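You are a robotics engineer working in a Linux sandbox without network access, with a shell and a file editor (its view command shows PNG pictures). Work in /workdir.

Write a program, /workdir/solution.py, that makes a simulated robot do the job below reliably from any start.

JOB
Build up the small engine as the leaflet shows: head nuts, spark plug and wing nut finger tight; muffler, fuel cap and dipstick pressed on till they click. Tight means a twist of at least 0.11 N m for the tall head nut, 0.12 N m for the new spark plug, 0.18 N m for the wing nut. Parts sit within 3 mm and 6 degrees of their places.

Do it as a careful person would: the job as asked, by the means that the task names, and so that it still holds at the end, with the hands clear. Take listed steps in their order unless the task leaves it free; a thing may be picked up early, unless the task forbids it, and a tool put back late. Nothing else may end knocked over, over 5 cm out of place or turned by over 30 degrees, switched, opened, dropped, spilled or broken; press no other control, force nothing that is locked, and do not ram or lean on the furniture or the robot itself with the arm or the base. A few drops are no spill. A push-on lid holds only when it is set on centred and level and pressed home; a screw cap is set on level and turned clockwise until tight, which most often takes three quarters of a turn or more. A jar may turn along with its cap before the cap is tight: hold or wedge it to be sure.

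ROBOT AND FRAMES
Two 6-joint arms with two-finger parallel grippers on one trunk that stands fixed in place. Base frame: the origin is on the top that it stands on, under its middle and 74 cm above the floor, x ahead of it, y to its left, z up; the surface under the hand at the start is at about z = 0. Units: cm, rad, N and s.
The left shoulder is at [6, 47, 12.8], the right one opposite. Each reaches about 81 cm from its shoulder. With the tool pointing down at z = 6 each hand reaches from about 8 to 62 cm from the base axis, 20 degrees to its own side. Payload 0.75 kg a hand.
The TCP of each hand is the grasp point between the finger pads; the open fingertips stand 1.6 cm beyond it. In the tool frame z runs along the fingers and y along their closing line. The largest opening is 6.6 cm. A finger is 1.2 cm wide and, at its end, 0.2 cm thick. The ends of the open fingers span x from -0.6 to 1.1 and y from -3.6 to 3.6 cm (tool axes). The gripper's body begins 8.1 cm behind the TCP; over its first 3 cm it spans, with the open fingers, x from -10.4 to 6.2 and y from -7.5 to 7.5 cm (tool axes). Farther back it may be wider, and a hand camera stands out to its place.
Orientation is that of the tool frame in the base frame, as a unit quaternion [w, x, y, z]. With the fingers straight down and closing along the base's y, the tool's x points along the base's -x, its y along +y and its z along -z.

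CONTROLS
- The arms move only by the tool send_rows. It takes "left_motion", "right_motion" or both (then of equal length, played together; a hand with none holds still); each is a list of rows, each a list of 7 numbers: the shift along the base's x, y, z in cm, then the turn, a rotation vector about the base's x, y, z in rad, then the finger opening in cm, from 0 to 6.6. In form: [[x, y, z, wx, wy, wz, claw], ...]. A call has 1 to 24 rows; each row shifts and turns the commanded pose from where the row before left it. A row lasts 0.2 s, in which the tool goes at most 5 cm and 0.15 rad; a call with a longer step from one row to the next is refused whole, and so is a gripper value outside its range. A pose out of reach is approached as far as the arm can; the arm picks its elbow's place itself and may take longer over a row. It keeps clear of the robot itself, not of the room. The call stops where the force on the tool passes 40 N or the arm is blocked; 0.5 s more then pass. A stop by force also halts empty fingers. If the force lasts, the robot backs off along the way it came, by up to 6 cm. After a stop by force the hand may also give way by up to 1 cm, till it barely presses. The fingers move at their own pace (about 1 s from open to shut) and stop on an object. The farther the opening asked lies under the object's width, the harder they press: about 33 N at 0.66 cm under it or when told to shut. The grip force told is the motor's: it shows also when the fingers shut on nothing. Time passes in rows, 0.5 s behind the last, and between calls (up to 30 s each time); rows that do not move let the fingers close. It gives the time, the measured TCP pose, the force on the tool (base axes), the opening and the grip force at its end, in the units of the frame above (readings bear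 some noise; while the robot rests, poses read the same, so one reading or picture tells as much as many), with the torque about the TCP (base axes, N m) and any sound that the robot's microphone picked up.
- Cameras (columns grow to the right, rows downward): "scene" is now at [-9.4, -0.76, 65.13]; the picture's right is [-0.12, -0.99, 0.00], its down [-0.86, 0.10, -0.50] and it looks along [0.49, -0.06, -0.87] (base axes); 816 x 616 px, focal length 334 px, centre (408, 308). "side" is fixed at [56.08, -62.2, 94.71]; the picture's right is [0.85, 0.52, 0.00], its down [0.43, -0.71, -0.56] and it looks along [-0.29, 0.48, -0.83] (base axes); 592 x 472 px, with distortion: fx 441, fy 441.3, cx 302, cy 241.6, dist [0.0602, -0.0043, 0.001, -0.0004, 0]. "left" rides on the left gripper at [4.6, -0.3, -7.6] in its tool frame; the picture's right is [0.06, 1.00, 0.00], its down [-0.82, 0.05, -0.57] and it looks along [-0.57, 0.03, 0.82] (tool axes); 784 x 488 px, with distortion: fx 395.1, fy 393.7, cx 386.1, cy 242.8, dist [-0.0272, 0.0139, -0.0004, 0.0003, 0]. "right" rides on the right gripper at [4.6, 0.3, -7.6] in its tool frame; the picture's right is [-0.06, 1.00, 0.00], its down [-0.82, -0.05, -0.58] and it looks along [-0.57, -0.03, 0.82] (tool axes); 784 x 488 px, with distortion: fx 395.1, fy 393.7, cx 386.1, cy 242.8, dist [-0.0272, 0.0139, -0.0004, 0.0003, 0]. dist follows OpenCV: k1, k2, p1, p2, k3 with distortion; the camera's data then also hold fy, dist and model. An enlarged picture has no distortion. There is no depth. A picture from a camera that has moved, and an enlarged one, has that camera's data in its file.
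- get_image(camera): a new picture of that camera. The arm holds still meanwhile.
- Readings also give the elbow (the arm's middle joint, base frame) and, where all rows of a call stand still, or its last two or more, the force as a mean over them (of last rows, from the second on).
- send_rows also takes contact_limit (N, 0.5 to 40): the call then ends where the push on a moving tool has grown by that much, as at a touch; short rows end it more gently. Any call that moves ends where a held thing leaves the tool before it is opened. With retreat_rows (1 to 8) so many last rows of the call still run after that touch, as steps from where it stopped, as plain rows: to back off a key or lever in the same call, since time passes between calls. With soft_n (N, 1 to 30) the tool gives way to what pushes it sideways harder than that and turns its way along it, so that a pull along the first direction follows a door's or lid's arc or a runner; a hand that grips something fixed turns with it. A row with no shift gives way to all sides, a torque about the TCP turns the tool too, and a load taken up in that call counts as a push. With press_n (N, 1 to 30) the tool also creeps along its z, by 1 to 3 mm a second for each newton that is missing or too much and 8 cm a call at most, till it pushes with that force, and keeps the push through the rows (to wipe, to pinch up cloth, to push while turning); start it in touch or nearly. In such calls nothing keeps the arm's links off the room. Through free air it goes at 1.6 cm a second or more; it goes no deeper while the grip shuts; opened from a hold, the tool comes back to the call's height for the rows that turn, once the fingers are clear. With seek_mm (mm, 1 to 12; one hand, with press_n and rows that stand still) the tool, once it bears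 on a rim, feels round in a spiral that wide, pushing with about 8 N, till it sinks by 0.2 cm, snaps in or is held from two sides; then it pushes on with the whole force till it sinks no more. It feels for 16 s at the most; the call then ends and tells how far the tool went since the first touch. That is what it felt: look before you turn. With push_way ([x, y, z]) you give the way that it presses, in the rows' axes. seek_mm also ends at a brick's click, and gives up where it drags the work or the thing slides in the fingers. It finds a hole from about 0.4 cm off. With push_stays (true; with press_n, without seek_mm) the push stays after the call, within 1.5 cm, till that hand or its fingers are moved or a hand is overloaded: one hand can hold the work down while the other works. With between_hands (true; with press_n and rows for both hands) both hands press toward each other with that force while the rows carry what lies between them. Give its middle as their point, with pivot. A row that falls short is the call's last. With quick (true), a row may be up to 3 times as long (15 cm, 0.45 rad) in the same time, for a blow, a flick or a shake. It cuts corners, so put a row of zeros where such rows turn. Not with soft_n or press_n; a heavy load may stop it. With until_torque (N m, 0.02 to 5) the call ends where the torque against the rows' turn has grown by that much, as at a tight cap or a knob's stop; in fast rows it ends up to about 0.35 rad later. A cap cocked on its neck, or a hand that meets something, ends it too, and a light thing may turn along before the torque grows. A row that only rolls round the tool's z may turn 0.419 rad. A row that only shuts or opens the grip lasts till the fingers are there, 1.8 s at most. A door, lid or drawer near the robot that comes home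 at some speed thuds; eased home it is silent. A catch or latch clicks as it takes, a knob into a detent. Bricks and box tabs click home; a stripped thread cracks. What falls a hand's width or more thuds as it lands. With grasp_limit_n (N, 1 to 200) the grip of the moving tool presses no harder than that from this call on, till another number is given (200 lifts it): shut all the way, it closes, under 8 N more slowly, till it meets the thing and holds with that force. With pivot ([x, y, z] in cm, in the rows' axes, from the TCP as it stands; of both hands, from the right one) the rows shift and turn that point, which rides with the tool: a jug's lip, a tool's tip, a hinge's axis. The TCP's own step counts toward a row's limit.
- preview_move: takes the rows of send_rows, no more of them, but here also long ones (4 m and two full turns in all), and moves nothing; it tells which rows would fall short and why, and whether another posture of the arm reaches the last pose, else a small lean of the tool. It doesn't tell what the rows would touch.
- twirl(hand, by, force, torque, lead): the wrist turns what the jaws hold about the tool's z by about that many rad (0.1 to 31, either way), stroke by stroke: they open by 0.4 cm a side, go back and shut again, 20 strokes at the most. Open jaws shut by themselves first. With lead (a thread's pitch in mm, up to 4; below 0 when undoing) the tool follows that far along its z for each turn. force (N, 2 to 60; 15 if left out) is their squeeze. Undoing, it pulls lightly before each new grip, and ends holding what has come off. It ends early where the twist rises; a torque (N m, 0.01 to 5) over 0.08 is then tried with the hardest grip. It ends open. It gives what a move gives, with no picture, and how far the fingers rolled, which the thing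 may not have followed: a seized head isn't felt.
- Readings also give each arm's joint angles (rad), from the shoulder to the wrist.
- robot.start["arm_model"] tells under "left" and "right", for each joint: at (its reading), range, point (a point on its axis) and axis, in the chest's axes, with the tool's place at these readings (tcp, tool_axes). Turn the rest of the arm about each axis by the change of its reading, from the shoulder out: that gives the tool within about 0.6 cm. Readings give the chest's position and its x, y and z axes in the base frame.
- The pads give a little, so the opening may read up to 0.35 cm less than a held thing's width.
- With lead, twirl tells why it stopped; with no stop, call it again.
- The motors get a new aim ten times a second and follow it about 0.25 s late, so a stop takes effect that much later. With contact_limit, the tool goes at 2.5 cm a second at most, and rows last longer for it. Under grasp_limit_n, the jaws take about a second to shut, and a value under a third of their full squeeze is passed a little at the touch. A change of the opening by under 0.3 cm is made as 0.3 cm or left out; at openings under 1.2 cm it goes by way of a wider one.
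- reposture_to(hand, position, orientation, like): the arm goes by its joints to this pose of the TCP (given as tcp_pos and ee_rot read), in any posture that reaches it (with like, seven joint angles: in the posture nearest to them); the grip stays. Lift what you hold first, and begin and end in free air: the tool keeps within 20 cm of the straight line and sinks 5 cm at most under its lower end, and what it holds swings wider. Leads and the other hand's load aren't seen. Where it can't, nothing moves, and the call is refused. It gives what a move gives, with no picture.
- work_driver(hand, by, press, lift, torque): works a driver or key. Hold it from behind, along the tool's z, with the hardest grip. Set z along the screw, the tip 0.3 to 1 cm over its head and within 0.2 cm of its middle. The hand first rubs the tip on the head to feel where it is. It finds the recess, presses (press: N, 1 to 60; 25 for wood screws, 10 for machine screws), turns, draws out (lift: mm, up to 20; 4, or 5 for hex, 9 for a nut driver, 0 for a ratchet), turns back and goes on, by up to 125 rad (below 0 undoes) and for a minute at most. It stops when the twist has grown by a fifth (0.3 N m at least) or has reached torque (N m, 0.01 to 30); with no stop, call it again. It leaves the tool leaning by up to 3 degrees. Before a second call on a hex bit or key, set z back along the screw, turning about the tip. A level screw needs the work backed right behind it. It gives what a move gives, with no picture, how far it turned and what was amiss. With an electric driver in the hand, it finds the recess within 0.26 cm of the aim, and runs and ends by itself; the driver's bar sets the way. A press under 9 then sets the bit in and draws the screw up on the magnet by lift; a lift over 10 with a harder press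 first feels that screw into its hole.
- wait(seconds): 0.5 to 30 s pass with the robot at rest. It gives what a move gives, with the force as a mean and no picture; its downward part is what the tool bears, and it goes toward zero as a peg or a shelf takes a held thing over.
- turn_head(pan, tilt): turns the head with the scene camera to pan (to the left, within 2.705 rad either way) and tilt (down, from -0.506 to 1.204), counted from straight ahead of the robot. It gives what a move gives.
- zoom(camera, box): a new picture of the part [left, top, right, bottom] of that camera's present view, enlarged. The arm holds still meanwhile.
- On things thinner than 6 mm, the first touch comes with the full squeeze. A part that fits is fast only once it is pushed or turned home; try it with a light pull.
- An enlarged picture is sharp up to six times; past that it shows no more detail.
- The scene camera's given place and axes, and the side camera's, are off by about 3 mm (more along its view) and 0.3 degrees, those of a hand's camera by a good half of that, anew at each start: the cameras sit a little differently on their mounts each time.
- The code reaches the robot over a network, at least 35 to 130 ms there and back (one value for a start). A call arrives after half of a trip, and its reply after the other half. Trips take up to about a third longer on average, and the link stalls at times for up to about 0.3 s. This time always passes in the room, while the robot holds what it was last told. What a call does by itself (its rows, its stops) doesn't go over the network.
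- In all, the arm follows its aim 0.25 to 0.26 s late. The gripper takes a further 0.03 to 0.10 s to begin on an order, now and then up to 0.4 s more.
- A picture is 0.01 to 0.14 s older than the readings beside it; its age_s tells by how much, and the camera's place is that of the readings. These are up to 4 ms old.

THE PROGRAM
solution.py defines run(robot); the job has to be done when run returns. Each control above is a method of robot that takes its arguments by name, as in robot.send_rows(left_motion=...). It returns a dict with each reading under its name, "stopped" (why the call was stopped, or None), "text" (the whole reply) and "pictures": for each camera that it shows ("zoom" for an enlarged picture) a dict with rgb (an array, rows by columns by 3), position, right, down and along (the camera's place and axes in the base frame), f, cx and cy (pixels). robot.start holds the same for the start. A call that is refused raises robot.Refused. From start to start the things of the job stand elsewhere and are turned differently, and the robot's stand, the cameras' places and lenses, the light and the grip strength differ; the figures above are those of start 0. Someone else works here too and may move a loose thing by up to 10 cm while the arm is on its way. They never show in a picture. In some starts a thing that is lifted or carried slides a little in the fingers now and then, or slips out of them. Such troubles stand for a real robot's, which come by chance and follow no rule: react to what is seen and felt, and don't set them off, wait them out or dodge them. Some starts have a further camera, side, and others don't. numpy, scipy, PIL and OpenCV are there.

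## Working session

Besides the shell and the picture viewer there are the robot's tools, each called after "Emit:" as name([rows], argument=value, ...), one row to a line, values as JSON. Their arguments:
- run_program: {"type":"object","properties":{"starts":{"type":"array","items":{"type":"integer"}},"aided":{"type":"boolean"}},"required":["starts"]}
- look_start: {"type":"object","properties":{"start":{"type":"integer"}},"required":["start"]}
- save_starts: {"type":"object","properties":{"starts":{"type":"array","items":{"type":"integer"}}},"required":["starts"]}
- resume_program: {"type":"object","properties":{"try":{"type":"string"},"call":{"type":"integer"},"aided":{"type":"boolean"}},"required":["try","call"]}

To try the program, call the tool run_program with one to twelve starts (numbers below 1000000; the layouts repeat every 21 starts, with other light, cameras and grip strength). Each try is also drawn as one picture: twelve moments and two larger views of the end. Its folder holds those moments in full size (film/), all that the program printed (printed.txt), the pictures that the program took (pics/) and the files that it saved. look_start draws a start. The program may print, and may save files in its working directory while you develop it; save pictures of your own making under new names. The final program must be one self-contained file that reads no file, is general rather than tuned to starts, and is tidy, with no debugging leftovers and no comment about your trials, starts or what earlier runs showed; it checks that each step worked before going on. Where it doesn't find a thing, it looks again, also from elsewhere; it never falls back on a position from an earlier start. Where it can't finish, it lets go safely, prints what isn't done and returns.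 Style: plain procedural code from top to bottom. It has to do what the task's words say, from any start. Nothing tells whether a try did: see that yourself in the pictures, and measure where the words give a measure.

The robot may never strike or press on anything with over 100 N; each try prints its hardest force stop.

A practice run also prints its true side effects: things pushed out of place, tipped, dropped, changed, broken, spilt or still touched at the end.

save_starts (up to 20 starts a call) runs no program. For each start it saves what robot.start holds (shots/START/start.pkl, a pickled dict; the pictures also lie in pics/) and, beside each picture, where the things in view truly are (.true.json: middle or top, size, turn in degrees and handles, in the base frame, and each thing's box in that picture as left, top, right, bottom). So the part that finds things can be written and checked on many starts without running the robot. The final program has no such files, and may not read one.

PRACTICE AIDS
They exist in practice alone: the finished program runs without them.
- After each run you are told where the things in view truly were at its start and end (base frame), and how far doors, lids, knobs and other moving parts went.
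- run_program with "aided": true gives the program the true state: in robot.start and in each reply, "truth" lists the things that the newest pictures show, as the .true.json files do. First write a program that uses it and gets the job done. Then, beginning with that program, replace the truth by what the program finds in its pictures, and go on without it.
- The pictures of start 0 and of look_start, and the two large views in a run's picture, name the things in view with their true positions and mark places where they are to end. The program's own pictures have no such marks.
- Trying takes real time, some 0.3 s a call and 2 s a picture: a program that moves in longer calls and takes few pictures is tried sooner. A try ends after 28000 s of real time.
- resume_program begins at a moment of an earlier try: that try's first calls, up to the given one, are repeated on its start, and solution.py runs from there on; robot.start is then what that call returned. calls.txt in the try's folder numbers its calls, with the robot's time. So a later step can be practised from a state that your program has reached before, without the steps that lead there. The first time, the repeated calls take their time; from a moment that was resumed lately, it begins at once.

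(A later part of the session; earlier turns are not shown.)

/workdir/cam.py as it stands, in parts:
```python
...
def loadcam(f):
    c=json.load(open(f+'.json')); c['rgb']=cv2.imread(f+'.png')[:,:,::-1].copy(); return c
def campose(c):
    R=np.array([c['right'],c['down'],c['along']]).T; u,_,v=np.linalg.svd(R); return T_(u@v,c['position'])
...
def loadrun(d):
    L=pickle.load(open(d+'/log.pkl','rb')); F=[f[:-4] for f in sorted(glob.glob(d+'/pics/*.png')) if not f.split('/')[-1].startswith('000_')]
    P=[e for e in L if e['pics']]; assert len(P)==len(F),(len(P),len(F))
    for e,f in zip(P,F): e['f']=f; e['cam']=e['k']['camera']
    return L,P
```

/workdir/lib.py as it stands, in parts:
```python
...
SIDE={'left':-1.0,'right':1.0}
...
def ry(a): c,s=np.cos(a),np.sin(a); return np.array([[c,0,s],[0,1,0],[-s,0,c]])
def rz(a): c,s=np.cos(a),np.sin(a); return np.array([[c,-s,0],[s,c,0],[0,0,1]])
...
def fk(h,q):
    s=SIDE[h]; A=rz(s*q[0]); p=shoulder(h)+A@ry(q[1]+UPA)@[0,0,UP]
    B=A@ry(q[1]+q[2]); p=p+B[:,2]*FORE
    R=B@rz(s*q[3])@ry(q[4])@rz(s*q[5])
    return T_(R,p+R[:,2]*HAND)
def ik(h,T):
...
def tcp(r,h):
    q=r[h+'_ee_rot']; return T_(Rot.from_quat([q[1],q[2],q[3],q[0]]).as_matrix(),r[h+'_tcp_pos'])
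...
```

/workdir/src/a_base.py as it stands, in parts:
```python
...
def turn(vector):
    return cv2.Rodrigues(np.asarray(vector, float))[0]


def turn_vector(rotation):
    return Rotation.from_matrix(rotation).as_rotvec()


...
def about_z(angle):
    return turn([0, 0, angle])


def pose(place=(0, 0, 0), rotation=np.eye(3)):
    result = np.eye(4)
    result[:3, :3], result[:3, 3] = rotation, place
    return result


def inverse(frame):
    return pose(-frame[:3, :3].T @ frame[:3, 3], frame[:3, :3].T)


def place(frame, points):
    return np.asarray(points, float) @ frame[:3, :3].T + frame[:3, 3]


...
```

```bash
cd /workdir; cat lib.py cam.py dev.py pfit.py eng.py eng2.py montage.py
```

```text
import numpy as np, pickle, time
from scipy.spatial.transform import Rotation as Rot
SIDE={'left':-1.0,'right':1.0}
UP=np.hypot(30,5.955); UPA=np.arctan2(5.955,30); FORE=30.0; HAND=19.97
LO=np.array([-3.054,-1.815,0.035,-3.054,-1.832,-3.054]); HI=np.array([3.054,1.221,3.106,3.054,2.199,3.054])
def rx(a): c,s=np.cos(a),np.sin(a); return np.array([[1,0,0],[0,c,-s],[0,s,c]])
def ry(a): c,s=np.cos(a),np.sin(a); return np.array([[c,0,s],[0,1,0],[-s,0,c]])
def rz(a): c,s=np.cos(a),np.sin(a); return np.array([[c,-s,0],[s,c,0],[0,0,1]])
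def T_(R=np.eye(3),p=(0,0,0)):
    T=np.eye(4); T[:3,:3]=R; T[:3,3]=p; return T
def inv(T): return T_(T[:3,:3].T,-T[:3,:3].T@T[:3,3])
def rv(R): return Rot.from_matrix(R).as_rotvec()
def ex(w): return Rot.from_rotvec(w).as_matrix()
def shoulder(h): return np.array([6,-47*SIDE[h],12.8])
def fk(h,q):
    s=SIDE[h]; A=rz(s*q[0]); p=shoulder(h)+A@ry(q[1]+UPA)@[0,0,UP]
    B=A@ry(q[1]+q[2]); p=p+B[:,2]*FORE
    R=B@rz(s*q[3])@ry(q[4])@rz(s*q[5])
    return T_(R,p+R[:,2]*HAND)
def ik(h,T):
    s=SIDE[h]; w=T[:3,3]-T[:3,2]*HAND-shoulder(h); d=np.linalg.norm(w)
    c=(d*d-UP*UP-FORE*FORE)/(2*UP*FORE)
    if abs(c)>=1: return None
    b=np.arccos(c); yaw=np.arctan2(w[1],w[0])
    up=np.arctan2(np.hypot(w[0],w[1]),w[2])-np.arctan2(FORE*np.sin(b),UP+FORE*np.cos(b))
    q=np.array([s*yaw,up-UPA,b+UPA,0,0,0])
    M=(rz(yaw)@ry(up+b)).T@T[:3,:3]
    q[4]=np.arccos(np.clip(M[2,2],-1,1)); q[3]=s*np.arctan2(M[1,2],M[0,2]); q[5]=s*np.arctan2(M[2,1],-M[2,0])
    return q
def jac(h,q):
    T=fk(h,q); J=np.zeros((6,6))
    for j in range(6):
        d=np.zeros(6); d[j]=1e-6; U=fk(h,q+d)
        J[:3,j]=(U[:3,3]-T[:3,3])/1e-6; J[3:,j]=rv(U[:3,:3]@T[:3,:3].T)/1e-6
    return J
def tcp(r,h):
    q=r[h+'_ee_rot']; return T_(Rot.from_quat([q[1],q[2],q[3],q[0]]).as_matrix(),r[h+'_tcp_pos'])
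def joints(r,h): return np.delete(np.array(r[h+'_joint angles']),2)
def down(yaw): return rz(yaw)@ry(np.pi)
def step(A,B): return list(B[:3,3]-A[:3,3])+list(rv(B[:3,:3]@A[:3,:3].T))
class Dev:
    def __init__(s,robot):
        s.robot=robot; s.r=robot.start; s.cmd={h:tcp(s.r,h) for h in SIDE}; s.grip={h:6.6 for h in SIDE}; s.log=[]; s.n=0
    def call(s,name,tag='',**k):
        t=time.time(); r=getattr(s.robot,name)(**k); s.n+=1
        if 'time_s' in r: s.r=r
        s.log.append(dict(n=s.n,name=name,tag=tag,k=k,cmd={h:s.cmd[h].copy() for h in SIDE},r={a:b for a,b in s.r.items() if a!='pictures'},pics={c:{a:b for a,b in p.items() if a!='rgb'} for c,p in r['pictures'].items()},dt=time.time()-t))
        return r
    def rows(s,h,Ts,tag='',**k):
        for i in range(0,len(Ts),24):
            rows=[]
            for T in Ts[i:i+24]:
                rows.append([float(v) for v in step(s.cmd[h],T)]+[s.grip[h]]); s.cmd[h]=T
            r=s.call('send_rows',tag,**{h+'_motion':rows},**k)
            short=[v for a,v in r.items() if 'out of reach' in a]
            if r['stopped'] or short: print('stopped',s.n,r['stopped'],short); s.cmd[h]=tcp(r,h); break
        return r
    def line(s,h,B,v=3.5,w=0.13,tag='',still=0,**k):
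        A=s.cmd[h]; d=np.array(step(A,B)); n=int(max(1,np.ceil(max(np.linalg.norm(d[:3])/v,np.linalg.norm(d[3:])/w))))
        return s.rows(h,[T_(ex(d[3:]*i/n)@A[:3,:3],A[:3,3]+d[:3]*i/n) for i in range(1,n+1)]+[B]*still,tag,**k)
    def jmove(s,h,B,tag='',still=0,**k):
        a=ik(h,s.cmd[h]); b=ik(h,B); n=1
        if b is None or (b<LO).any() or (b>HI).any(): print('unreachable',h,B[:3,3],b); return None
        while True:
            Ts=[fk(h,a+(b-a)*i/n) for i in range(n+1)]
            D=np.array([step(x,y) for x,y in zip(Ts,Ts[1:])])
            if np.linalg.norm(D[:,:3],axis=1).max()<4 and np.linalg.norm(D[:,3:],axis=1).max()<0.14: break
            n+=1
        return s.rows(h,Ts[1:]+[B]*still,tag,**k)
    def save(s): pickle.dump(s.log,open('log.pkl','wb'))
CAM={'left':T_(np.array([[.0604,-.8163,-.5744],[.9982,.0494,.0348],[0,-.5755,.8178]]),[4.6,-.3,-7.6]),'right':T_(np.array([[-.0626,-.8152,-.5757],[.998,-.0524,-.0344],[-.0021,-.5768,.8169]]),[4.6,.3,-7.6])}
def lookat(h,P,yaw,lean,d,ang=20):
    """tool pose whose camera sees P at distance d, ang degrees off the tool axis; lean>0 points the fingers away from the camera side"""
    R=rz(yaw)@ry(-lean)@ry(np.pi); v=R@[-np.sin(np.radians(ang)),0,np.cos(np.radians(ang))]
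    return T_(R,np.array(P)-v*d-R@CAM[h][:3,3])
def ok(h,T):
    q=ik(h,T); return q is not None and (q>LO+.02).all() and (q<HI-.02).all() and q[2]>0.35
def zoombox(pic,P,z):
    from cam import proj
    u,v=proj(pic,P)[0]; H,W=pic['rgb'].shape[:2]; w=W/z/2; hh=H/z/2
    u=np.clip(u,w,W-w); v=np.clip(v,hh,H-hh)
    return [int(u-w),int(v-hh),int(u+w),int(v+hh)]
import numpy as np, json, cv2
from lib import *
def loadcam(f):
    c=json.load(open(f+'.json')); c['rgb']=cv2.imread(f+'.png')[:,:,::-1].copy(); return c
def campose(c):
    R=np.array([c['right'],c['down'],c['along']]).T; u,_,v=np.linalg.svd(R); return T_(u@v,c['position'])
def Kd(c): return np.array([[c['f'],0,c['cx']],[0,c.get('fy',c['f']),c['cy']],[0,0,1.]]), np.array(c.get('dist',[0,0,0,0,0]),float)
def rays(c,uv,T=None):
    K,d=Kd(c); n=cv2.undistortPoints(np.array(uv,float).reshape(-1,1,2),K,d).reshape(-1,2)
    T=campose(c) if T is None else T
    v=np.c_[n,np.ones(len(n))]@T[:3,:3].T
    return T[:3,3],v/np.linalg.norm(v,axis=1)[:,None]
def proj(c,P,T=None):
    K,d=Kd(c); T=campose(c) if T is None else T
    X=(np.array(P,float).reshape(-1,3)-T[:3,3])@T[:3,:3]; x=X[:,0]/X[:,2]; y=X[:,1]/X[:,2]; r=x*x+y*y; k=1+d[0]*r+d[1]*r*r
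    return np.c_[K[0,0]*(x*k+2*d[2]*x*y+d[3]*(r+2*x*x))+K[0,2],K[1,1]*(y*k+d[2]*(r+2*y*y)+2*d[3]*x*y)+K[1,2]]
def tri(obs):
    A=np.zeros((3,3)); b=np.zeros(3); L=[]
    for o in obs:
        p,v=rays(o[0],[o[1]],o[2] if len(o)>2 else None); v=v[0]; M=np.eye(3)-np.outer(v,v); A+=M; b+=M@p; L.append((M,p))
    X=np.linalg.solve(A,b); return X,max(np.linalg.norm(M@(X-p)) for M,p in L)
import glob
def loadrun(d):
    L=pickle.load(open(d+'/log.pkl','rb')); F=[f[:-4] for f in sorted(glob.glob(d+'/pics/*.png')) if not f.split('/')[-1].startswith('000_')]
    P=[e for e in L if e['pics']]; assert len(P)==len(F),(len(P),len(F))
    for e,f in zip(P,F): e['f']=f; e['cam']=e['k']['camera']
    return L,P
import glob, pickle, json, time, sys
def load_src(g, upto='z'):
    for f in sorted(glob.glob('/workdir/src/*.py')):
        if f.split('/')[-1][0]<=upto: exec(compile(open(f).read(),f,'exec'),g)
load_src(globals())
np.set_printoptions(precision=3,suppress=True,linewidth=170)
from montage import montage
from cam import loadcam, loadrun
def draw(view,items,scale=1,crop=None,gain=1.0,label=None):
    """items: (shape,frame[,colour]); crop: (point, half size cm)"""
    im=cv2.convertScaleAbs(view.rgb[:,:,::-1],alpha=gain); o=np.zeros(2)
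    if crop is not None:
        c=project(view,np.array(crop[0],float)); r=crop[1]*pixels_per_cm(view,np.array(crop[0],float)); scale=crop[2]/(2*r); o=c-r
        im=cv2.warpAffine(im,np.c_[np.eye(2)*scale,-o*scale],(crop[2],crop[2]),flags=cv2.INTER_CUBIC)
    else: im=cv2.warpAffine(im,np.c_[np.eye(2)*scale,[0,0]],tuple((view.size*scale).astype(int)),flags=cv2.INTER_CUBIC)
    for it in items:
        e=visible_edges(it[0],it[1],view)
        for u in (project(view,place(it[1],e[:,:3]))-o)*scale: cv2.circle(im,(int(u[0]*16),int(u[1]*16)),14,it[2] if len(it)>2 else (0,255,0),-1,cv2.LINE_AA,4)
    if label: cv2.putText(im,label,(4,18),0,0.55,(255,255,0),2)
    return im
from dev import *
from lib import tcp, CAM
def all_edges(solids,pitch,eye):
    S=[solid_edges(s,pitch) for s in solids if s.edges]; cr=np.vstack([s[0] for s in S]); fl=np.vstack([s[1] for s in S])
    return cr,fl
def edges_at(crfl,eye):
    g,real=contour(crfl[1],eye); return np.vstack([crfl[0],g]),np.r_[np.ones(len(crfl[0]),bool),real]
def refine(maker,P,names,obs,pitch,step,reaches,sig=0.3,verbose=True):
    """obs: list of dict(views=[...], frame=T0, free=freedom, a=amounts)"""
    P=dict(P); P0=dict(P)
    for reach in reaches:
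        sh=build(maker(P),pitch,step,0.4); base=(sh.creases,sh.flanks); D=[]
        for n in names:
            for e in (1e-5,-1e-5):
                Q=dict(P); Q[n]+=e; d=all_edges(maker(Q),pitch,None)
                if len(d[0])==len(base[0]) and len(d[1])==len(base[1]): break
            D.append((d,e))
        m=len(names); N=m+6*len(obs); rows=[];
        for k,o in enumerate(obs):
            T=moved(o['frame'],o['free'],o['a']); o['n']=0; sc_=[]
            for v in o['views']:
                eye=place(inverse(T),v.frame[:3,3]); E,real=edges_at(base,eye)
                idx=np.nonzero(real&(np.abs(distance_to(sh,E[:,:3]))<0.6*step)&(norm(np.cross(E[:,3:],unit(eye-E[:,:3])),axis=1)>0.25))[0]
                idx=idx[unhidden(v,place(T,E[idx,:3]))]; idx=idx[~hidden_by_shape(sh,np.eye(4),E[idx,:3],eye)]
                if len(idx)<8: continue
                pts=place(T,E[idx,:3]); s=pixels_per_cm(v,np.median(pts,0)); span=max(reach*s,1.6)
                px,nr=edge_pixels(v,T,E[idx]); off,sure=seek_edges(v,px,nr,span)
                J=np.zeros((len(idx),N)); J[:,m+6*k:m+6*k+6]=edge_rates(v,pts,nr,o['free'])
                for j,(d,e) in enumerate(D): J[:,j]=((project(v,place(T,edges_at(d,eye)[0][idx,:3]))-px)*nr).sum(1)/e
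                rows.append(np.c_[J,off,sure,np.full(len(idx),span),np.full(len(idx),np.hypot(.3,.008*s)*2)]); o['n']+=len(idx)
                sc_.append(np.mean(sure*np.exp(-.5*(off/np.hypot(.8,.025*s))**2)))
            o['score']=np.round(sc_,2)
        R=np.vstack(rows); J=R[:,:N]; off,sure,span,noise=R[:,N:].T; x=np.zeros(N)
        cur=np.r_[[P[n]-P0[n] for n in names],np.concatenate([o['a'] for o in obs])]; pr=np.r_[np.full(m,1/sig**2),np.ones(N-m)]
        for w in (.7,.5,.35,.3):
            W=sure/(1+((off-J@x)/(w*span))**2)**2/noise**2; H=np.diag(pr)+(J.T*W)@J; x=np.linalg.solve(H,(J.T*W)@off-pr*cur)
        for j,n in enumerate(names): P[n]+=x[j]
        for k,o in enumerate(obs): o['a']=o['a']+x[m+6*k:m+6*k+6]
    sd=np.sqrt(np.diag(np.linalg.inv(H)))
    if verbose: print(', '.join(f'{n}={P[n]:.3f}'+(f'(±{sd[j]:.2f})' if sd[j]>.02 else '') for j,n in enumerate(names)))
    return P
def hand_view(e):
    h=e['cam']; v=make_view(loadcam(e['f']))
    if h in('left','right'):
        T=tcp(e['r'],h); v.hulls=[hull_planes(place(T,p),0.15) for p in hand_pieces(e['r'][h+'_gripper_width'])[:4]]
    return v
from pfit import *
P=dict(deck=15.9,dx=4.7,dy=5.2,dr=1.2,sl=3.0,sr=3.6,sy=4.0,sh=3.2,srad=.4,sch=.12,by=1.4,br=2.3,br2=2.2,ix=-1.6,vy=-2.55,ex=1.65,ir=1.35,er=1.15,cb=.65,
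 nx=1.1,ny=11.2,nz=15.6,nr=1.7,nri=1.35,tx=-6.85,ty=7.0,tz=13.4,tr=1.0,tri=.6,cx=-2.85,cy=-10.5,cz=14.75,cr=2.1,csz=20.0,csr=.3,cbr=1.5,bowlr=2.0,bowlz=10.5,
 mx=6.7,my=-8.7,mz=14.3,mr=.8,mcz=12.7,mcr=1.3,px0=-8.5,px1=8.5,py0=-11.5,py1=13.7,pz=.6,bx=7.1,bY=10.1,bY1=12.3,bz=.95,brad=.6,fz=6.3,fr=5.3,fx0=-6.8,fx1=-4.7,fy=0.,sx=-8.5,srr=4.0,
 kz=14.3,kx0=-4.9,kx1=4.9,ky0=7.7,ky1=14.7)
def maker(p):
    globals().update(p); S=[]
    S+=[prism(oblong(-dx,dx,-dy,dy,dr),deck-.6,deck),prism(oblong(-4.6,4.6,-5.1,5.1,1.2),9,deck-.5,edges=False),prism(oblong(-4.7,4.7,-6,6,1),0.6,9.5,edges=False)]
    S+=[prism(oblong(px0,px1,py0,py1),0,pz)]+[prism(polygon(brad,6,(a*bx,b)),pz-.1,bz) for a in(-1,1) for b in(-bY,bY1)]
    S+=[lathe([(0,deck-.15),(br,deck-.15),(br,deck+1),(0,deck+1)],(0,by,0),hollow=True,edges=False),lathe([(0,deck-1),(br2,deck-1),(br2,deck),(0,deck)],(0,by,0)),lathe([(br,deck-1),(br+.3,deck-1),(br+.3,deck),(br,deck)][::1][:2]+[(br+.3,deck-.3),(br,deck)],(0,by,0))]
    for x,r in((ix,ir),(ex,er)): S+=[lathe([(0,deck-6),(.33,deck-6),(.33,deck-1.2),(r,deck-.2),(r,deck),(r,deck+1),(0,deck+1)],(x,vy,0),hollow=True,edges=False),ring(r,deck,(x,vy,0))]
    for x,y in((-sl,sy),(sr,-sy)): S+=[rod(cb,deck-.7,deck+1,(x,y,0),hollow=True,edges=False),ring(cb,deck,(x,y,0))]
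    for x,y in((-sl,sy),(sl,sy),(-sr,-sy),(sr,-sy)): S+=[lathe([(0,deck-1),(srad,deck-1),(srad,deck+sh-sch),(srad-sch,deck+sh),(0,deck+sh)],(x,y,0))]
    S+=[prism(oblong(kx0,kx1,ky0,ky1,1),7.5,kz,edges=False),lathe([(nri,kz-.5),(nr,kz-.5),(nr,nz),(nri,nz)],(nx,ny,0))]
    S+=[lathe([(tri,4),(tr,4),(tr,tz),(tri,tz)],(tx,ty,0))]
    S+=[lathe([(0,8.5),(bowlr-.3,8.5),(bowlr,bowlz),(cbr,bowlz+.3),(cbr,cz-.2),(cr,cz-.2),(cr,cz),(csr,cz),(csr,csz-.1),(csr-.1,csz),(0,csz)],(cx,cy,0))]
    S+=[lathe([(0,mcz-.3),(mcr,mcz-.3),(mcr,mcz),(mr,mcz),(mr,mz-.1),(mr-.1,mz),(0,mz)],(mx,my,0))]
    S+=[pipe(.85,(mx,my,mcz-.2),(mx,my,11),edges=False),pipe(.85,(mx,my,11),(2.5,-4.5,11.5),edges=False),pipe(1.2,(cx,cy,12.5),(cx,-4,12.5),edges=False)]
    S+=[pipe(fr,(fx0,fy,fz),(fx1,fy,fz)),pipe(srr,(sx,fy,fz),(fx0,fy,fz),edges=False)]
    return S
def ring(r,z,at): return lathe([(r,z-.1),(r+.02,z-.1),(r,z)],at)
if __name__=='__main__':
    L,Pc=loadrun('runs/005_start0'); E0=pose((32.22,2.7,0),about_z(-.01)); t=time.time()
    sh_=build(maker(P),.3,.15,.6); print(time.time()-t,len(sh_.creases),len(sh_.flanks))
    V=[hand_view(e) for e in Pc]
    montage([draw(V[k],[(sh_,E0)]) for k in (0,1,2,3,4,6)],3,'v/a.png',.8)
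from eng import *
L,Pc=loadrun('runs/005_start0'); E0=pose((32.22,2.8,0),about_z(-.01))
sh_=build(maker(P),.3,.15,.6); V=[hand_view(e) for e in Pc]
G=[V[0:5],V[5:8]]+[V[k:k+2] for k in range(8,len(V),2)]; obs=[]
for k,g in enumerate(G):
    t=time.time()
    fr_=freedom(g[0].frame[:3,3],[.6]*3,[3*DEG if k>1 else .6*DEG]*3)
    r=search(sh_,E0,g,fr_,3.0 if k>1 else 1.); print(k,round(r.score,2),r.count,r.amounts,round(time.time()-t,2))
    if r.score>.25: obs.append(dict(views=g,frame=E0,free=fr_,a=r.amounts,k=k))
names=[n for n in P if n not in('sy','deck','kz','kx0','kx1','ky0','ky1','sx','srr')]
Q=refine(maker,P,names,obs,.3,.15,[.35,.3,.2,.15,.1,.08,.06,.05])
for o in obs: print(o['k'],o['score'],o['a'])
pickle.dump((Q,[(o['k'],moved(o['frame'],o['free'],o['a'])) for o in obs]),open('eng.pkl','wb'))
sh_=build(maker(Q),.3,.15,.6); O={o['k']:o for o in obs}
montage([draw(G[k][j],[(sh_,moved(O[k]['frame'],O[k]['free'],O[k]['a']))],gain=1.3) for k,j in ((0,0),(0,1),(0,3),(8,1),(14,1),(16,1))],3,'v/a.png',.8)
import cv2, numpy as np, sys
def montage(ims, cols, out, scale=1.0):
    h=max(i.shape[0] for i in ims); w=max(i.shape[1] for i in ims)
    rows=(len(ims)+cols-1)//cols
    M=np.zeros((rows*h,cols*w,3),np.uint8)
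    for k,i in enumerate(ims):
        M[k//cols*h:k//cols*h+i.shape[0],k%cols*w:k%cols*w+i.shape[1]]=i
    if scale!=1: M=cv2.resize(M,None,fx=scale,fy=scale,interpolation=cv2.INTER_AREA if scale<1 else cv2.INTER_CUBIC)
    cv2.imwrite(out,M)
if __name__=='__main__':
    out=sys.argv[1]; cols=int(sys.argv[2]); scale=float(sys.argv[3])
    ims=[]
    for f in sys.argv[4:]:
        i=cv2.imread(f); cv2.putText(i,f.split('/')[-1],(4,18),0,0.6,(0,255,0),2); ims.append(i)
    montage(ims,cols,out,scale)
```

View /workdir/v/a.png

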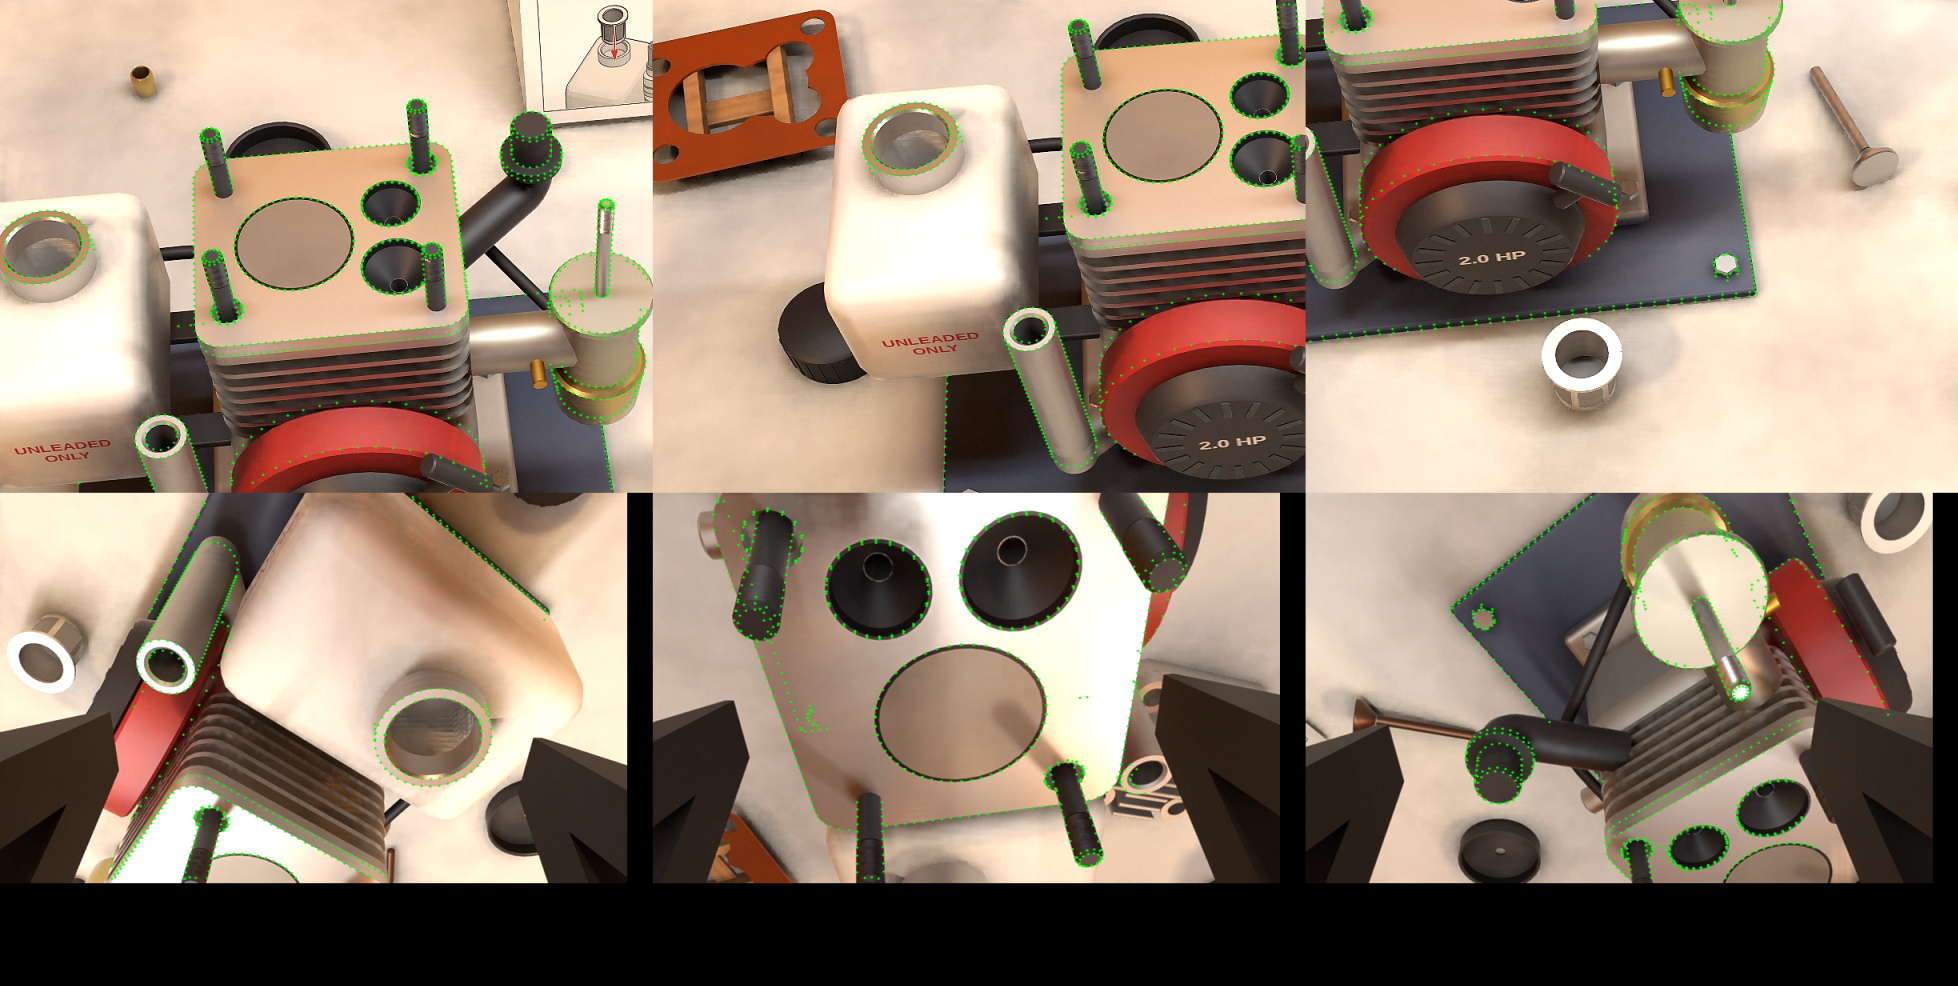

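View /workdir/start0/pics/000_scene.png

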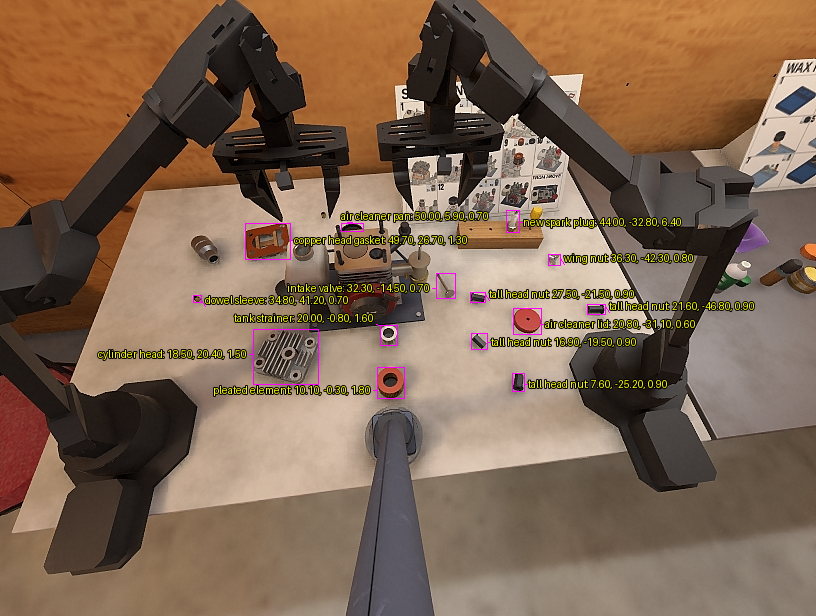

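```bash
cd /workdir; cat > arm1.py <<'EOF'
from dev import *
import lib
from lib import tcp, ik, fk, jac
from cam import campose
from scipy.optimize import least_squares
L,Pc=loadrun('runs/005_start0'); Q,O=pickle.load(open('eng.pkl','rb'))
print({k:round(v,2) for k,v in Q.items()})
idx=[0,5]+list(range(8,len(Pc),2))
for k,E in O:
    e=Pc[idx[k]]; h=e['cam']; C=campose(loadcam(e['f']))
    print(k,h,e['tag'],E[:3,3],turn_vector(E[:3,:3])/DEG, (ik(h,tcp(e['r'],h)) if h in('left','right') else ''), (e['r'][h+'_ft_force'],e['r'][h+'_wrist_torque']) if h in('left','right') else '')
EOF
python arm1.py; ls runs; ls runs/002*; cat solution.py
```

```text
{'deck': 15.9, 'dx': np.float64(4.71), 'dy': np.float64(5.21), 'dr': np.float64(1.02), 'sl': np.float64(3.0), 'sr': np.float64(3.6), 'sy': 4.0, 'sh': np.float64(3.23), 'srad': np.float64(0.37), 'sch': np.float64(0.07), 'by': np.float64(1.3), 'br': np.float64(2.34), 'br2': np.float64(2.34), 'ix': np.float64(-1.57), 'vy': np.float64(-2.58), 'ex': np.float64(1.64), 'ir': np.float64(1.34), 'er': np.float64(1.14), 'cb': np.float64(0.6), 'nx': np.float64(1.2), 'ny': np.float64(11.2), 'nz': np.float64(15.6), 'nr': np.float64(1.84), 'nri': np.float64(1.54), 'tx': np.float64(-6.8), 'ty': np.float64(7.0), 'tz': np.float64(13.4), 'tr': np.float64(0.98), 'tri': np.float64(0.61), 'cx': np.float64(-3.0), 'cy': np.float64(-10.5), 'cz': np.float64(14.91), 'cr': np.float64(2.02), 'csz': np.float64(20.11), 'csr': np.float64(0.28), 'cbr': np.float64(1.59), 'bowlr': np.float64(1.99), 'bowlz': np.float64(10.34), 'mx': np.float64(6.6), 'my': np.float64(-8.8), 'mz': np.float64(14.38), 'mr': np.float64(0.86), 'mcz': np.float64(12.68), 'mcr': np.float64(1.34), 'px0': np.float64(-8.47), 'px1': np.float64(8.48), 'py0': np.float64(-11.47), 'py1': np.float64(13.47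), 'pz': np.float64(0.39), 'bx': np.float64(7.22), 'bY': np.float64(10.22), 'bY1': np.float64(12.19), 'bz': np.float64(0.96), 'brad': np.float64(0.58), 'fz': np.float64(6.29), 'fr': np.float64(5.39), 'fx0': np.float64(-7.05), 'fx1': np.float64(-4.84), 'fy': np.float64(-0.0), 'sx': -8.5, 'srr': 4.0, 'kz': 14.3, 'kx0': -4.9, 'kx1': 4.9, 'ky0': 7.7, 'ky1': 14.7}
0 scene sc [32.329  3.09   0.235] [ 0.229 -0.091  0.102]  
1 side sd [32.095  2.319 -0.117] [-0.167  0.098 -0.12 ]  
2 left view [32.781  2.516  0.366] [ 0.534 -1.428 -0.895] [ 1.074  0.286  1.024 -0.031  1.681  0.276] ([8.6, -14.5, 7.3], [0.19, 0.04, -0.11])
3 left view [32.888  2.291  0.726] [ 0.295 -1.541 -0.815] [ 1.338  0.379  0.904 -0.348  1.772  1.239] ([2.8, -13.6, 4.8], [0.19, -0.04, -0.04])
4 left view [32.607  2.553  0.341] [ 0.835 -1.786 -1.346] [ 1.01  -0.211  1.826  0.048  0.922 -0.053] ([0.3, -1.2, 4.5], [0.17, 0.1, 0.08])
5 left view [32.49   2.858 -0.155] [ 0.857 -1.235 -0.76 ] [ 0.755  0.582  0.597  0.388  1.961 -1.351] ([-15.1, 12.5, -9.2], [0.02, -0.16, 0.23])
6 left view [32.514  2.616  0.107] [ 0.676 -1.384 -1.171] [ 0.917  0.317  1.148  0.18   1.504 -0.641] ([8.9, -9.6, 4.8], [0.1, 0.15, 0.0])
7 left view [31.753  2.736 -0.348] [ 1.33  -1.503 -1.707] [ 0.514 -0.491  2.321  0.856  0.837 -1.236] ([0.4, 0.5, 5.1], [0.1, 0.12, -0.1])
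8 left view [32.493  2.526  0.191] [ 0.413 -1.358 -1.369] [ 0.927 -0.06   1.541  0.041  1.486 -0.118] ([1.4, -1.1, 4.1], [0.1, 0.13, -0.1])
9 left view [32.135  3.037 -0.4  ] [ 1.081 -1.182 -1.305] [ 0.557  0.109  1.423  0.441  1.624 -1.505] ([3.8, -2.2, 4.4], [0.04, 0.22, 0.05])
10 left view [32.63   1.975  0.911] [ 0.283 -1.694 -1.273] [ 1.412 -0.15   1.774 -0.502  1.346  1.295] ([-0.2, -1.2, 5.1], [0.16, 0.13, -0.01])
11 left view [31.508  2.584 -0.415] [ 1.409 -1.395 -1.855] [ 0.456 -0.596  2.506  1.035  0.743 -1.39 ] ([0.0, 1.7, 5.4], [0.11, 0.13, -0.09])
12 right view [33.01   2.881  0.438] [ 0.116 -2.572  0.244] [ 1.134  0.545  0.594 -0.047  1.845  0.329] ([-7.9, -15.1, -8.8], [-0.09, 0.1, 0.08])
13 right view [32.798  2.814  0.616] [-0.158 -2.95   1.307] [ 1.105 -0.041  1.65  -0.015  0.922  0.056] ([-0.6, 0.5, 5.8], [-0.12, 0.07, -0.05])
14 right view [32.921  2.683  0.015] [-0.238 -2.641  0.487] [ 0.992  0.544  0.789  0.164  1.619 -0.542] ([10.4, 12.9, 8.0], [-0.05, 0.14, -0.1])
15 right view [32.358  1.979 -0.451] [-1.504 -2.787  1.055] [ 0.732 -0.361  2.229  0.797  0.657 -1.072] ([0.6, -0.7, 4.7], [-0.09, 0.11, 0.03])
16 right view [33.04   2.479  0.136] [-0.438 -2.745  0.825] [ 0.938  0.157  1.245  0.042  1.572 -0.101] ([3.6, 2.3, 5.0], [-0.07, 0.09, -0.01])
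17 right view [32.98   2.101 -0.905] [-1.221 -2.436  0.372] [ 0.617  0.327  1.115  0.447  1.694 -1.405] ([13.8, 9.1, 5.8], [-0.03, 0.18, -0.06])
18 right view [32.369  3.417  1.078] [ 0.288 -2.557  1.718] [ 1.356  0.032  1.538 -0.49   1.362  1.219] ([0.5, 0.8, 4.2], [-0.14, 0.09, 0.05])
19 right view [32.033  1.776 -0.954] [-2.017 -2.508  1.088] [ 0.605 -0.407  2.346  1.025  0.613 -1.317] ([-0.3, -2.1, 3.7], [-0.07, 0.12, 0.06])
002_start0
003_start0
004_start0
005_start0
006_start2
006_start7
007_start15
calls.txt
film
film.png
pics
printed.txt
solution.py
import sys; sys.path.insert(0,'/workdir')
from lib import *
def run(robot):
    D=Dev(robot); t0=time.time(); r=np.radians
    park={'left':T_(down(0),[25,40,25]),'right':T_(down(0),[25,-40,25])}
    for h in SIDE: D.jmove(h,park[h])
    J=[('right','nut',[17.3,-5.1,.9],6,[35,110]),('right','element',[15.8,-12.3,1.8],4,[70]),('right','lid',[37.8,-50.6,.6],4,[0]),('right','wing',[26.5,-22.3,.8],6,[10,60]),('right','plug',[44.7,-31.9,6.4],3,[10]),('right','dip',[44.7,-37,8],2.5,[10]),
           ('left','dowel',[19.4,9.4,.7],6,[-70])]
    for h,n,P,z,yaws in J:
        for yaw,lean in [(yaws[0],-18)]+[(y,l) for y in yaws for l in (15,48)]:
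            T=lookat(h,P,r(yaw),r(lean),22 if n not in('plug','dip') else 25)
            U=T.copy(); U[2,3]+=6
            if not ok(h,T) or not ok(h,U): print('skip',h,n,yaw,lean); continue
            if abs(ik(h,T)[3])>1.4 or ik(h,T)[4]<0.25: print('skip2',h,n,yaw,lean); continue
            V=D.cmd[h].copy(); V[2,3]=max(V[2,3],16)
            if ok(h,V) and V[2,3]>D.cmd[h][2,3]: D.jmove(h,V)
            D.jmove(h,U); D.jmove(h,T,still=2)
            p=D.call('get_image',camera=h,tag='v_'+n)['pictures'][h]
            D.call('zoom',camera=h,box=zoombox(p,P,z*0.8),tag='z_'+n)
    for h in SIDE: D.jmove(h,park[h])
    D.jmove('left',lookat('left',[18,-13,30],r(-80),r(68),34),still=2)
    for yaw in (10,100):
        D.jmove('right',T_(down(r(yaw)),[18,-13,26]),still=2)
        for g in (6.6,2,0):
            D.grip['right']=g; D.rows('right',[D.cmd['right']]*6)
            p=D.call('get_image',camera='left',tag='g')['pictures']['left']
            D.call('zoom',camera='left',box=zoombox(p,[18,-13,28],4),tag='gz')
            if yaw==10: D.call('get_image',camera='right',tag='own')
    D.save(); print(time.time()-t0)
```

```bash
cd /workdir; cat > arm2.py <<'EOF'
from dev import *
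import lib
from lib import tcp, ik, fk, jac
from cam import campose
from scipy.optimize import least_squares
L,Pc=loadrun('runs/005_start0'); Q,O=pickle.load(open('eng.pkl','rb'))
idx=[0,5]+list(range(8,len(Pc),2))
def torques(h,q):
    # gravity torques (N m) with guessed masses
    s=lib.SIDE[h]; 
    def U(q):
        A=lib.rz(s*q[0]); e=A@lib.ry(q[1]+lib.UPA)@[0,0,lib.UP]; B=A@lib.ry(q[1]+q[2]); w=e+B[:,2]*30; R=B@lib.rz(s*q[3])@lib.ry(q[4])@lib.rz(s*q[5])
        return 9.81*.01*(0.8*(e*.68)[2]+0.32*(e+B[:,2]*10)[2]+0.41*(e+B[:,2]*25)[2]+0.12*(w+R[:,2]*4)[2]+0.6*(w+R[:,2]*9.5-R[:,0]*1.0)[2])
    return np.array([-(U(q+1e-5*d)-U(q))/1e-5 for d in np.eye(6)])
D=[]
for k,E in O[2:]:
    e=Pc[idx[k]]; h=e['cam']; C=campose(loadcam(e['f'])); T=tcp(e['r'],h)
    X=inverse(tcp(Pc[idx[2 if h=='left' else 12]]['r'],h))@campose(loadcam(Pc[idx[2 if h=='left' else 12]]['f']))
    q=ik(h,C@inverse(X)); qc=ik(h,e['cmd'][h]); D.append((h,q,X,inverse(C)@E,torques(h,q),np.sign(qc-q)))
for d in D: print(d[0],d[4],d[5])
def model(x,sel,show=False):
    E=pose([32.3+x[0],2.8+x[1],x[2]],about_z(x[3])); res=[]
    for h,q,X,M,tau,sg in D:
        o=4+(h=='right')*12; dq=x[o:o+6]+x[28:34]*tau*sel[0]+x[34:40]*sg*sel[1]
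        C=fk(h,q+dq)@X@pose(x[o+6:o+9],turn(x[o+9:o+12])); P=C@M
        p=place(P,[0,0,16])-place(E,[0,0,16]); w=turn_vector(P[:3,:3]@E[:3,:3].T)
        res.append(np.r_[p/.03,w/(.15*DEG)])
        if show: print(h,p,w/DEG)
    pr=np.r_[.5,.5,.5,.02,([.03]*6+[.2]*3+[.2*DEG]*3)*2,[.02,.02,.02,.1,.1,.1],[.01]*6]
    return np.r_[np.concatenate(res),x/pr]
for sel in ((0,0),(1,0),(1,1)):
    r=least_squares(model,np.zeros(40),args=(sel,)); print(sel,r.cost); x=r.x
    print('E',x[:4],'\nL',x[4:10]/DEG,x[10:13],x[13:16]/DEG,'\nR',x[16:22]/DEG,x[22:25],x[25:28]/DEG,'\nk',x[28:34]/DEG,'b',x[34:40]/DEG)
    if sel==(1,0): model(x,sel,True)
EOF
python arm2.py
```

```text
left [-0.     6.244  3.469  0.034  0.147  0.001] [ 1. -1.  1. -1. -1.  1.]
left [-0.     6.613  3.353  0.247  0.078 -0.001] [-1. -1. -1.  1.  1.  1.]
left [-0.     3.728  3.829 -0.024  0.394  0.001] [ 1.  1.  1. -1. -1.  1.]
left [-0.     7.369  3.166 -0.246  0.029  0.003] [ 1. -1.  1. -1. -1. -1.]
left [-0.     6.501  3.568 -0.141  0.15   0.002] [ 1. -1.  1. -1. -1.  1.]
left [-0.     1.937  3.664 -0.356  0.152  0.001] [ 1.  1.  1. -1. -1.  1.]
left [-0.     4.393  3.588 -0.031  0.163  0.001] [ 1.  1.  1. -1. -1.  1.]
left [-0.     5.228  3.428 -0.311 -0.002  0.002] [ 1. -1.  1. -1. -1. -1.]
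left [-0.     3.834  3.559  0.333  0.101  0.   ] [-1.  1.  1. -1. -1.  1.]
left [-0.     1.289  3.618 -0.354  0.083  0.001] [ 1.  1.  1. -1. -1.  1.]
right [-0.     7.313  3.272  0.043  0.15   0.001] [ 1.  1. -1. -1.  1.  1.]
right [-0.     4.75   3.832  0.012  0.396  0.001] [ 1.  1.  1. -1. -1.  1.]
right [-0.     7.536  3.503 -0.125  0.163  0.002] [ 1. -1.  1. -1. -1. -1.]
right [-0.     2.704  3.707 -0.27   0.235  0.001] [ 1.  1.  1. -1. -1.  1.]
right [-0.     5.619  3.549 -0.03   0.159  0.001] [ 1. -1.  1. -1. -1.  1.]
right [-0.     6.39   3.414 -0.31   0.02   0.003] [ 1. -1.  1. -1. -1. -1.]
right [-0.     4.925  3.584  0.326  0.129  0.001] [-1.  1. -1. -1.  1.  1.]
right [-0.     2.368  3.638 -0.293  0.128  0.001] [ 1.  1.  1.  1. -1. -1.]
(0, 0) 33.517393732231085
E [-0.347 -0.449  0.001 -0.005] 
L [-0.556  0.016  0.353  1.73  -0.125  0.558] [ 0.064 -0.077  0.01 ] [0.031 0.136 0.08 ] 
R [-1.435  0.063  0.053  2.571  1.222  0.197] [0.07  0.013 0.114] [-0.061  0.019  0.01 ] 
k [0. 0. 0. 0. 0. 0.] b [0. 0. 0. 0. 0. 0.]
(1, 0) 30.05759478384228
E [-0.382 -0.448  0.108 -0.005] 
L [-0.514 -0.015  0.323  1.723 -0.085  0.585] [ 0.059 -0.042 -0.047] [0.136 0.152 0.092] 
R [-1.392  0.057 -0.008  2.561  1.279  0.22 ] [0.072 0.046 0.053] [ 0.035  0.004 -0.001] 
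k [ 0.     0.    -0.004 -0.416 -0.265  0.062] b [0. 0. 0. 0. 0. 0.]
left [0.021 0.022 0.009] [0.059 0.161 0.055]
left [0.02  0.005 0.003] [0.086 0.147 0.092]
left [0.018 0.02  0.01 ] [ 0.037 -0.01   0.108]
left [ 0.038  0.002 -0.021] [-0.073  0.006 -0.034]
left [ 0.012 -0.026 -0.004] [-0.095  0.112  0.057]
left [-0.02   0.007  0.001] [-0.056 -0.067  0.156]
left [-0.039 -0.004  0.004] [-0.329  0.151 -0.118]
left [-0.    -0.034  0.   ] [-0.179 -0.015  0.052]
left [-0.012 -0.02   0.022] [0.103 0.081 0.14 ]
left [-0.037 -0.027 -0.028] [-0.029  0.007  0.108]
right [ 0.02  -0.009  0.002] [-0.035  0.129 -0.062]
right [ 0.03  -0.001  0.016] [-0.044  0.006 -0.091]
right [ 0.031 -0.014 -0.02 ] [ 0.055  0.181 -0.015]
right [ 0.002 -0.001 -0.011] [ 0.03  -0.092 -0.138]
right [-0.034  0.007  0.027] [ 0.039  0.095 -0.009]
right [0.001 0.03  0.002] [ 0.146  0.074 -0.034]
right [-0.012  0.015  0.02 ] [-0.189  0.122 -0.154]
right [-0.038  0.026 -0.032] [ 0.016 -0.144 -0.118]
(1, 1) 28.824730589745638
E [-0.33  -0.448  0.088 -0.005] 
L [-0.566  0.067  0.308  1.741 -0.106  0.552] [ 0.073 -0.046 -0.044] [0.123 0.136 0.079] 
R [-1.43   0.131 -0.011  2.572  1.243  0.19 ] [0.051 0.048 0.053] [0.043 0.021 0.013] 
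k [ 0.    -0.005 -0.009 -0.435 -0.264  0.049] b [ 0.016  0.006 -0.01   0.037 -0.018 -0.008]
```

```bash
cd /workdir; cat an1.py; for r in 002 003 004; do echo == $r; cat runs/${r}_start0/solution.py; head -c 1500 runs/${r}_start0/printed.txt; done
```

```text
from lib import *
np.set_printoptions(precision=1,suppress=True,linewidth=200)
L=pickle.load(open('runs/004_start0/log.pkl','rb'))
h='right'
for e in L[1:]:
    r=e['r']; qc=ik(h,e['cmd'][h]); qm=ik(h,tcp(r,h)); qj=joints(r,h)
    F=np.r_[r.get(h+'_mean force',r[h+'_ft_force']),np.array(r[h+'_wrist_torque'])*100]
    tau=jac(h,qm).T@F/100
    if e['tag'][:1]=='j':
        j=int(e['tag'][1])
        if e['tag']!=last: print(); print(e['tag'],end=' ')
        print(f"[{(qc-qm)[j]*1e3:.0f} {tau[j]:.2f}]",end='')
    else: print('\n',e['tag'],round(e['dt'],2),(qc-qm)*1e3,(qj-qm)*1e3,tau.round(2)*10,end='')
    last=e['tag']
== 002
import numpy as np
def run(robot):
    r=robot.send_rows(left_motion=[[-1,3,0,0,0,0,6.6]]*6, right_motion=[[-2,-3,0,0,0,0,6.6]]*6)
    print(r['text']); print(r['pictures'].keys())
    r=robot.send_rows(right_motion=[[-1,-3,0,0,0,0,6.6]]*4)
    r=robot.get_image(camera='scene')
    r=robot.zoom(camera='scene', box=[390,70,590,230])
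    print(r['text'])
    print({k:v for k,v in r['pictures']['zoom'].items() if k!='rgb'}, r['pictures']['zoom']['rgb'].shape)
    r=robot.zoom(camera='scene', box=[270,200,450,340])
    r=robot.zoom(camera='side', box=[340,260,520,470])
    r=robot.zoom(camera='side', box=[310,150,430,280])
time_s: 1.8
left_tcp_pos: [21.46, 27.07, 31.77]
left_ee_rot: [-0.003, 0.003, 1.0, 0.004]
left_ft_force: [3.7, -6.4, 5.4]
left_wrist_torque: [-0.1, -0.05, 0.1]
left_gripper_width: 6.59
left_grasp_force: 0.1
left_joint angles: [0.913, -0.305, 0.0, 1.587, -0.002, 1.869, 0.908]
left_elbow: [3.98, 49.6, 43.21]
right_tcp_pos: [15.5, -27.09, 31.83]
right_ee_rot: [-0.003, -0.003, 1.0, -0.005]
right_ft_force: [4.1, 3.8, 5.9]
right_wrist_torque: [0.13, 0.02, 0.14]
right_gripper_width: 6.59
right_grasp_force: 0.0
right_joint angles: [1.124, -0.403, 0.0, 1.667, 0.002, 1.89, 1.119]
right_elbow: [3.31, -52.7, 42.71]
left joints allow a turn about the tool's z of: [3.84, -2.094]
right joints allow a turn about the tool's z of: [1.92, -4.189]
chest position: [-0.01, 0.02, 12.81]
chest axes: [[1.0, 0.0, 0.0], [0.0, 1.0, 0.0], [0.0, 0.0, 1.0]]
head pan, tilt: [-0.117, 1.051]
dict_keys([])
3.85 times; it has an f, cx and cy of its own
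{'position': array([-9.4 , -0.77, 65.13]), 'right': array([-0.1159, -0.9933,  0.    ]), 'down': array([-0.8622,  0.1006, -0.4965]), 'along': array([ 0.4932, -0.0576, -0.868 ]), 'f': 1287.3, 'cx': 92.3, 'cy': 916.3, 'age_s': 0.043} (616, 816, 3)
== 003
import numpy as np, os, sys, time
from scipy.spatial.transform import Rotation as Rot
def show(tag,r,h='right'):
    q=r[h+'_ee_rot']; R=Rot.from_quat([q[1],q[2],q[3],q[0]])*Rot.from_quat([0,1,0,0]).inv()
    print(tag,r['time_s'],r[h+'_tcp_pos'],np.degrees(R.as_rotvec()).round(2),r[h+'_ft_force'],r[h+'_wrist_torque'],r[h+'_joint angles'],r['stopped'])
def run(robot):
    print(os.getcwd(), os.listdir('.'), os.path.exists('/workdir/montage.py'), sys.path, os.cpu_count())
    print([a for a in dir(robot) if not a.startswith('_')])
    show('s',robot.start)
    for i in range(2):
        r=robot.send_rows(right_motion=[[0,0,0,0,0,0,6.6]]*2); show('zero',r)
    print(r['text']); print(r.keys())
    r=robot.send_rows(left_motion=[[-1,3,0,0,0,0,6.6]]*6, right_motion=[[1,0,-1,0,0,0,6.6]]*6); show('mv',r)
    r=robot.wait(seconds=1); show('wait',r)
    for ax in range(3):
        for sg in (1,-1,):
            for i in range(6):
                d=[0,0,0,0,0,0,6.6]; d[ax]=0.1*sg
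                r=robot.send_rows(right_motion=[d]); show(f'{ax}{sg}',r)
    t=time.time()
    r=robot.get_image(camera='right'); print(r.keys(), r['text'], time.time()-t)
    r=robot.preview_move(right_motion=[[0,60,0,0,0,0,6.6]]); print(r)
    for b in ([395,95,495,170],[480,85,580,160],[400,135,500,210],[480,130,580,205]):
        pass
    r=robot.send_rows(right_motion=[[-2,-3,1,0,0,0,6.6]]*10); show('mv',r)
    for b in ([398,98,498,173],[480,88,580,163],[400,150,500,225],[480,140,580,215]):
        robot.zoom(camera='scene',box=b)
    open('test.txt','w').write('hi')
['Refused', 'start']
s 0.0 [27.37, -9.15, 31.25] [-1.15  0.69  0.46] [0.0, -0.3, 1.2] [0.0, 0.01, 0.0] [1.056, 0.386, 0.0, 0.742, 0.002, 2.035, 1.051] None
zero 1.0 [27.3, -9.23, 31.26] [-1.26  0.8   0.46] [-4.6, -9.1, -7.9] [0.13, 0.01, 0.05] [1.056, 0.386, 0.0, 0.742, 0.002, 2.04, 1.051] None
zero 2.0 [27.3, -9.23, 31.27] [-1.26  0.8   0.46] [-3.8, -8.2, -7.2] [0.12, -0.03, 0.0] [1.056, 0.386, 0.0, 0.742, 0.002, 2.04, 1.051] None
time_s: 2.0
left_tcp_pos: [27.45, 9.23, 31.24]
left_ee_rot: [-0.004, 0.003, 1.0, 0.01]
left_ft_force: [2.4, -3.3, 3.1]
left_mean force: [2.06, -3.11, 2.6]
left_wrist_torque: [0.04, 0.11, -0.01]
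left_gripper_width: 6.59
left_grasp_force: 0.1
left_joint angles: [1.054, 0.384, 0.0, 0.745, 0.0, 2.035, 1.049]
left_elbow: [14.3, 32.38, 38.4]
right_tcp_pos: [27.3, -9.23, 31.27]
right_ee_rot: [-0.007, -0.004, 1.0, -0.011]
right_ft_force: [-3.8, -8.2, -7.2]
right_mean force: [-4.67, -8.21, -7.64]
right_wrist_torque: [0.12, -0.03, 0.0]
right_gripper_width: 6.59
right_grasp_force: 0.0
right_joint a== 004
import sys; sys.path.insert(0,'/workdir')
from lib import *
def run(robot):
    D=Dev(robot); t0=time.time()
    D.jmove('left',T_(down(0),[25,35,25]))
    h='right'
    for P in ([30,-25,8],[30,-8,24]):
        D.jmove(h,T_(down(0.5),[30,-25,25]))
        D.jmove(h,T_(down(0.5),P),still=2)
        q0=ik(h,D.cmd[h])
        for j in range(6):
            a=0.012 if j<3 else 0.016
            for k in [1,2,3,2,1,0,-1,-2,-3,-2,-1,0]:
                q=q0.copy(); q[j]+=a*k
                D.rows(h,[fk(h,q)]*2,tag=f'j{j}')
        for s in (1,2,4): D.call('wait',seconds=s,tag='wait')
    D.save(); print(time.time()-t0)
121.81813359260559
```

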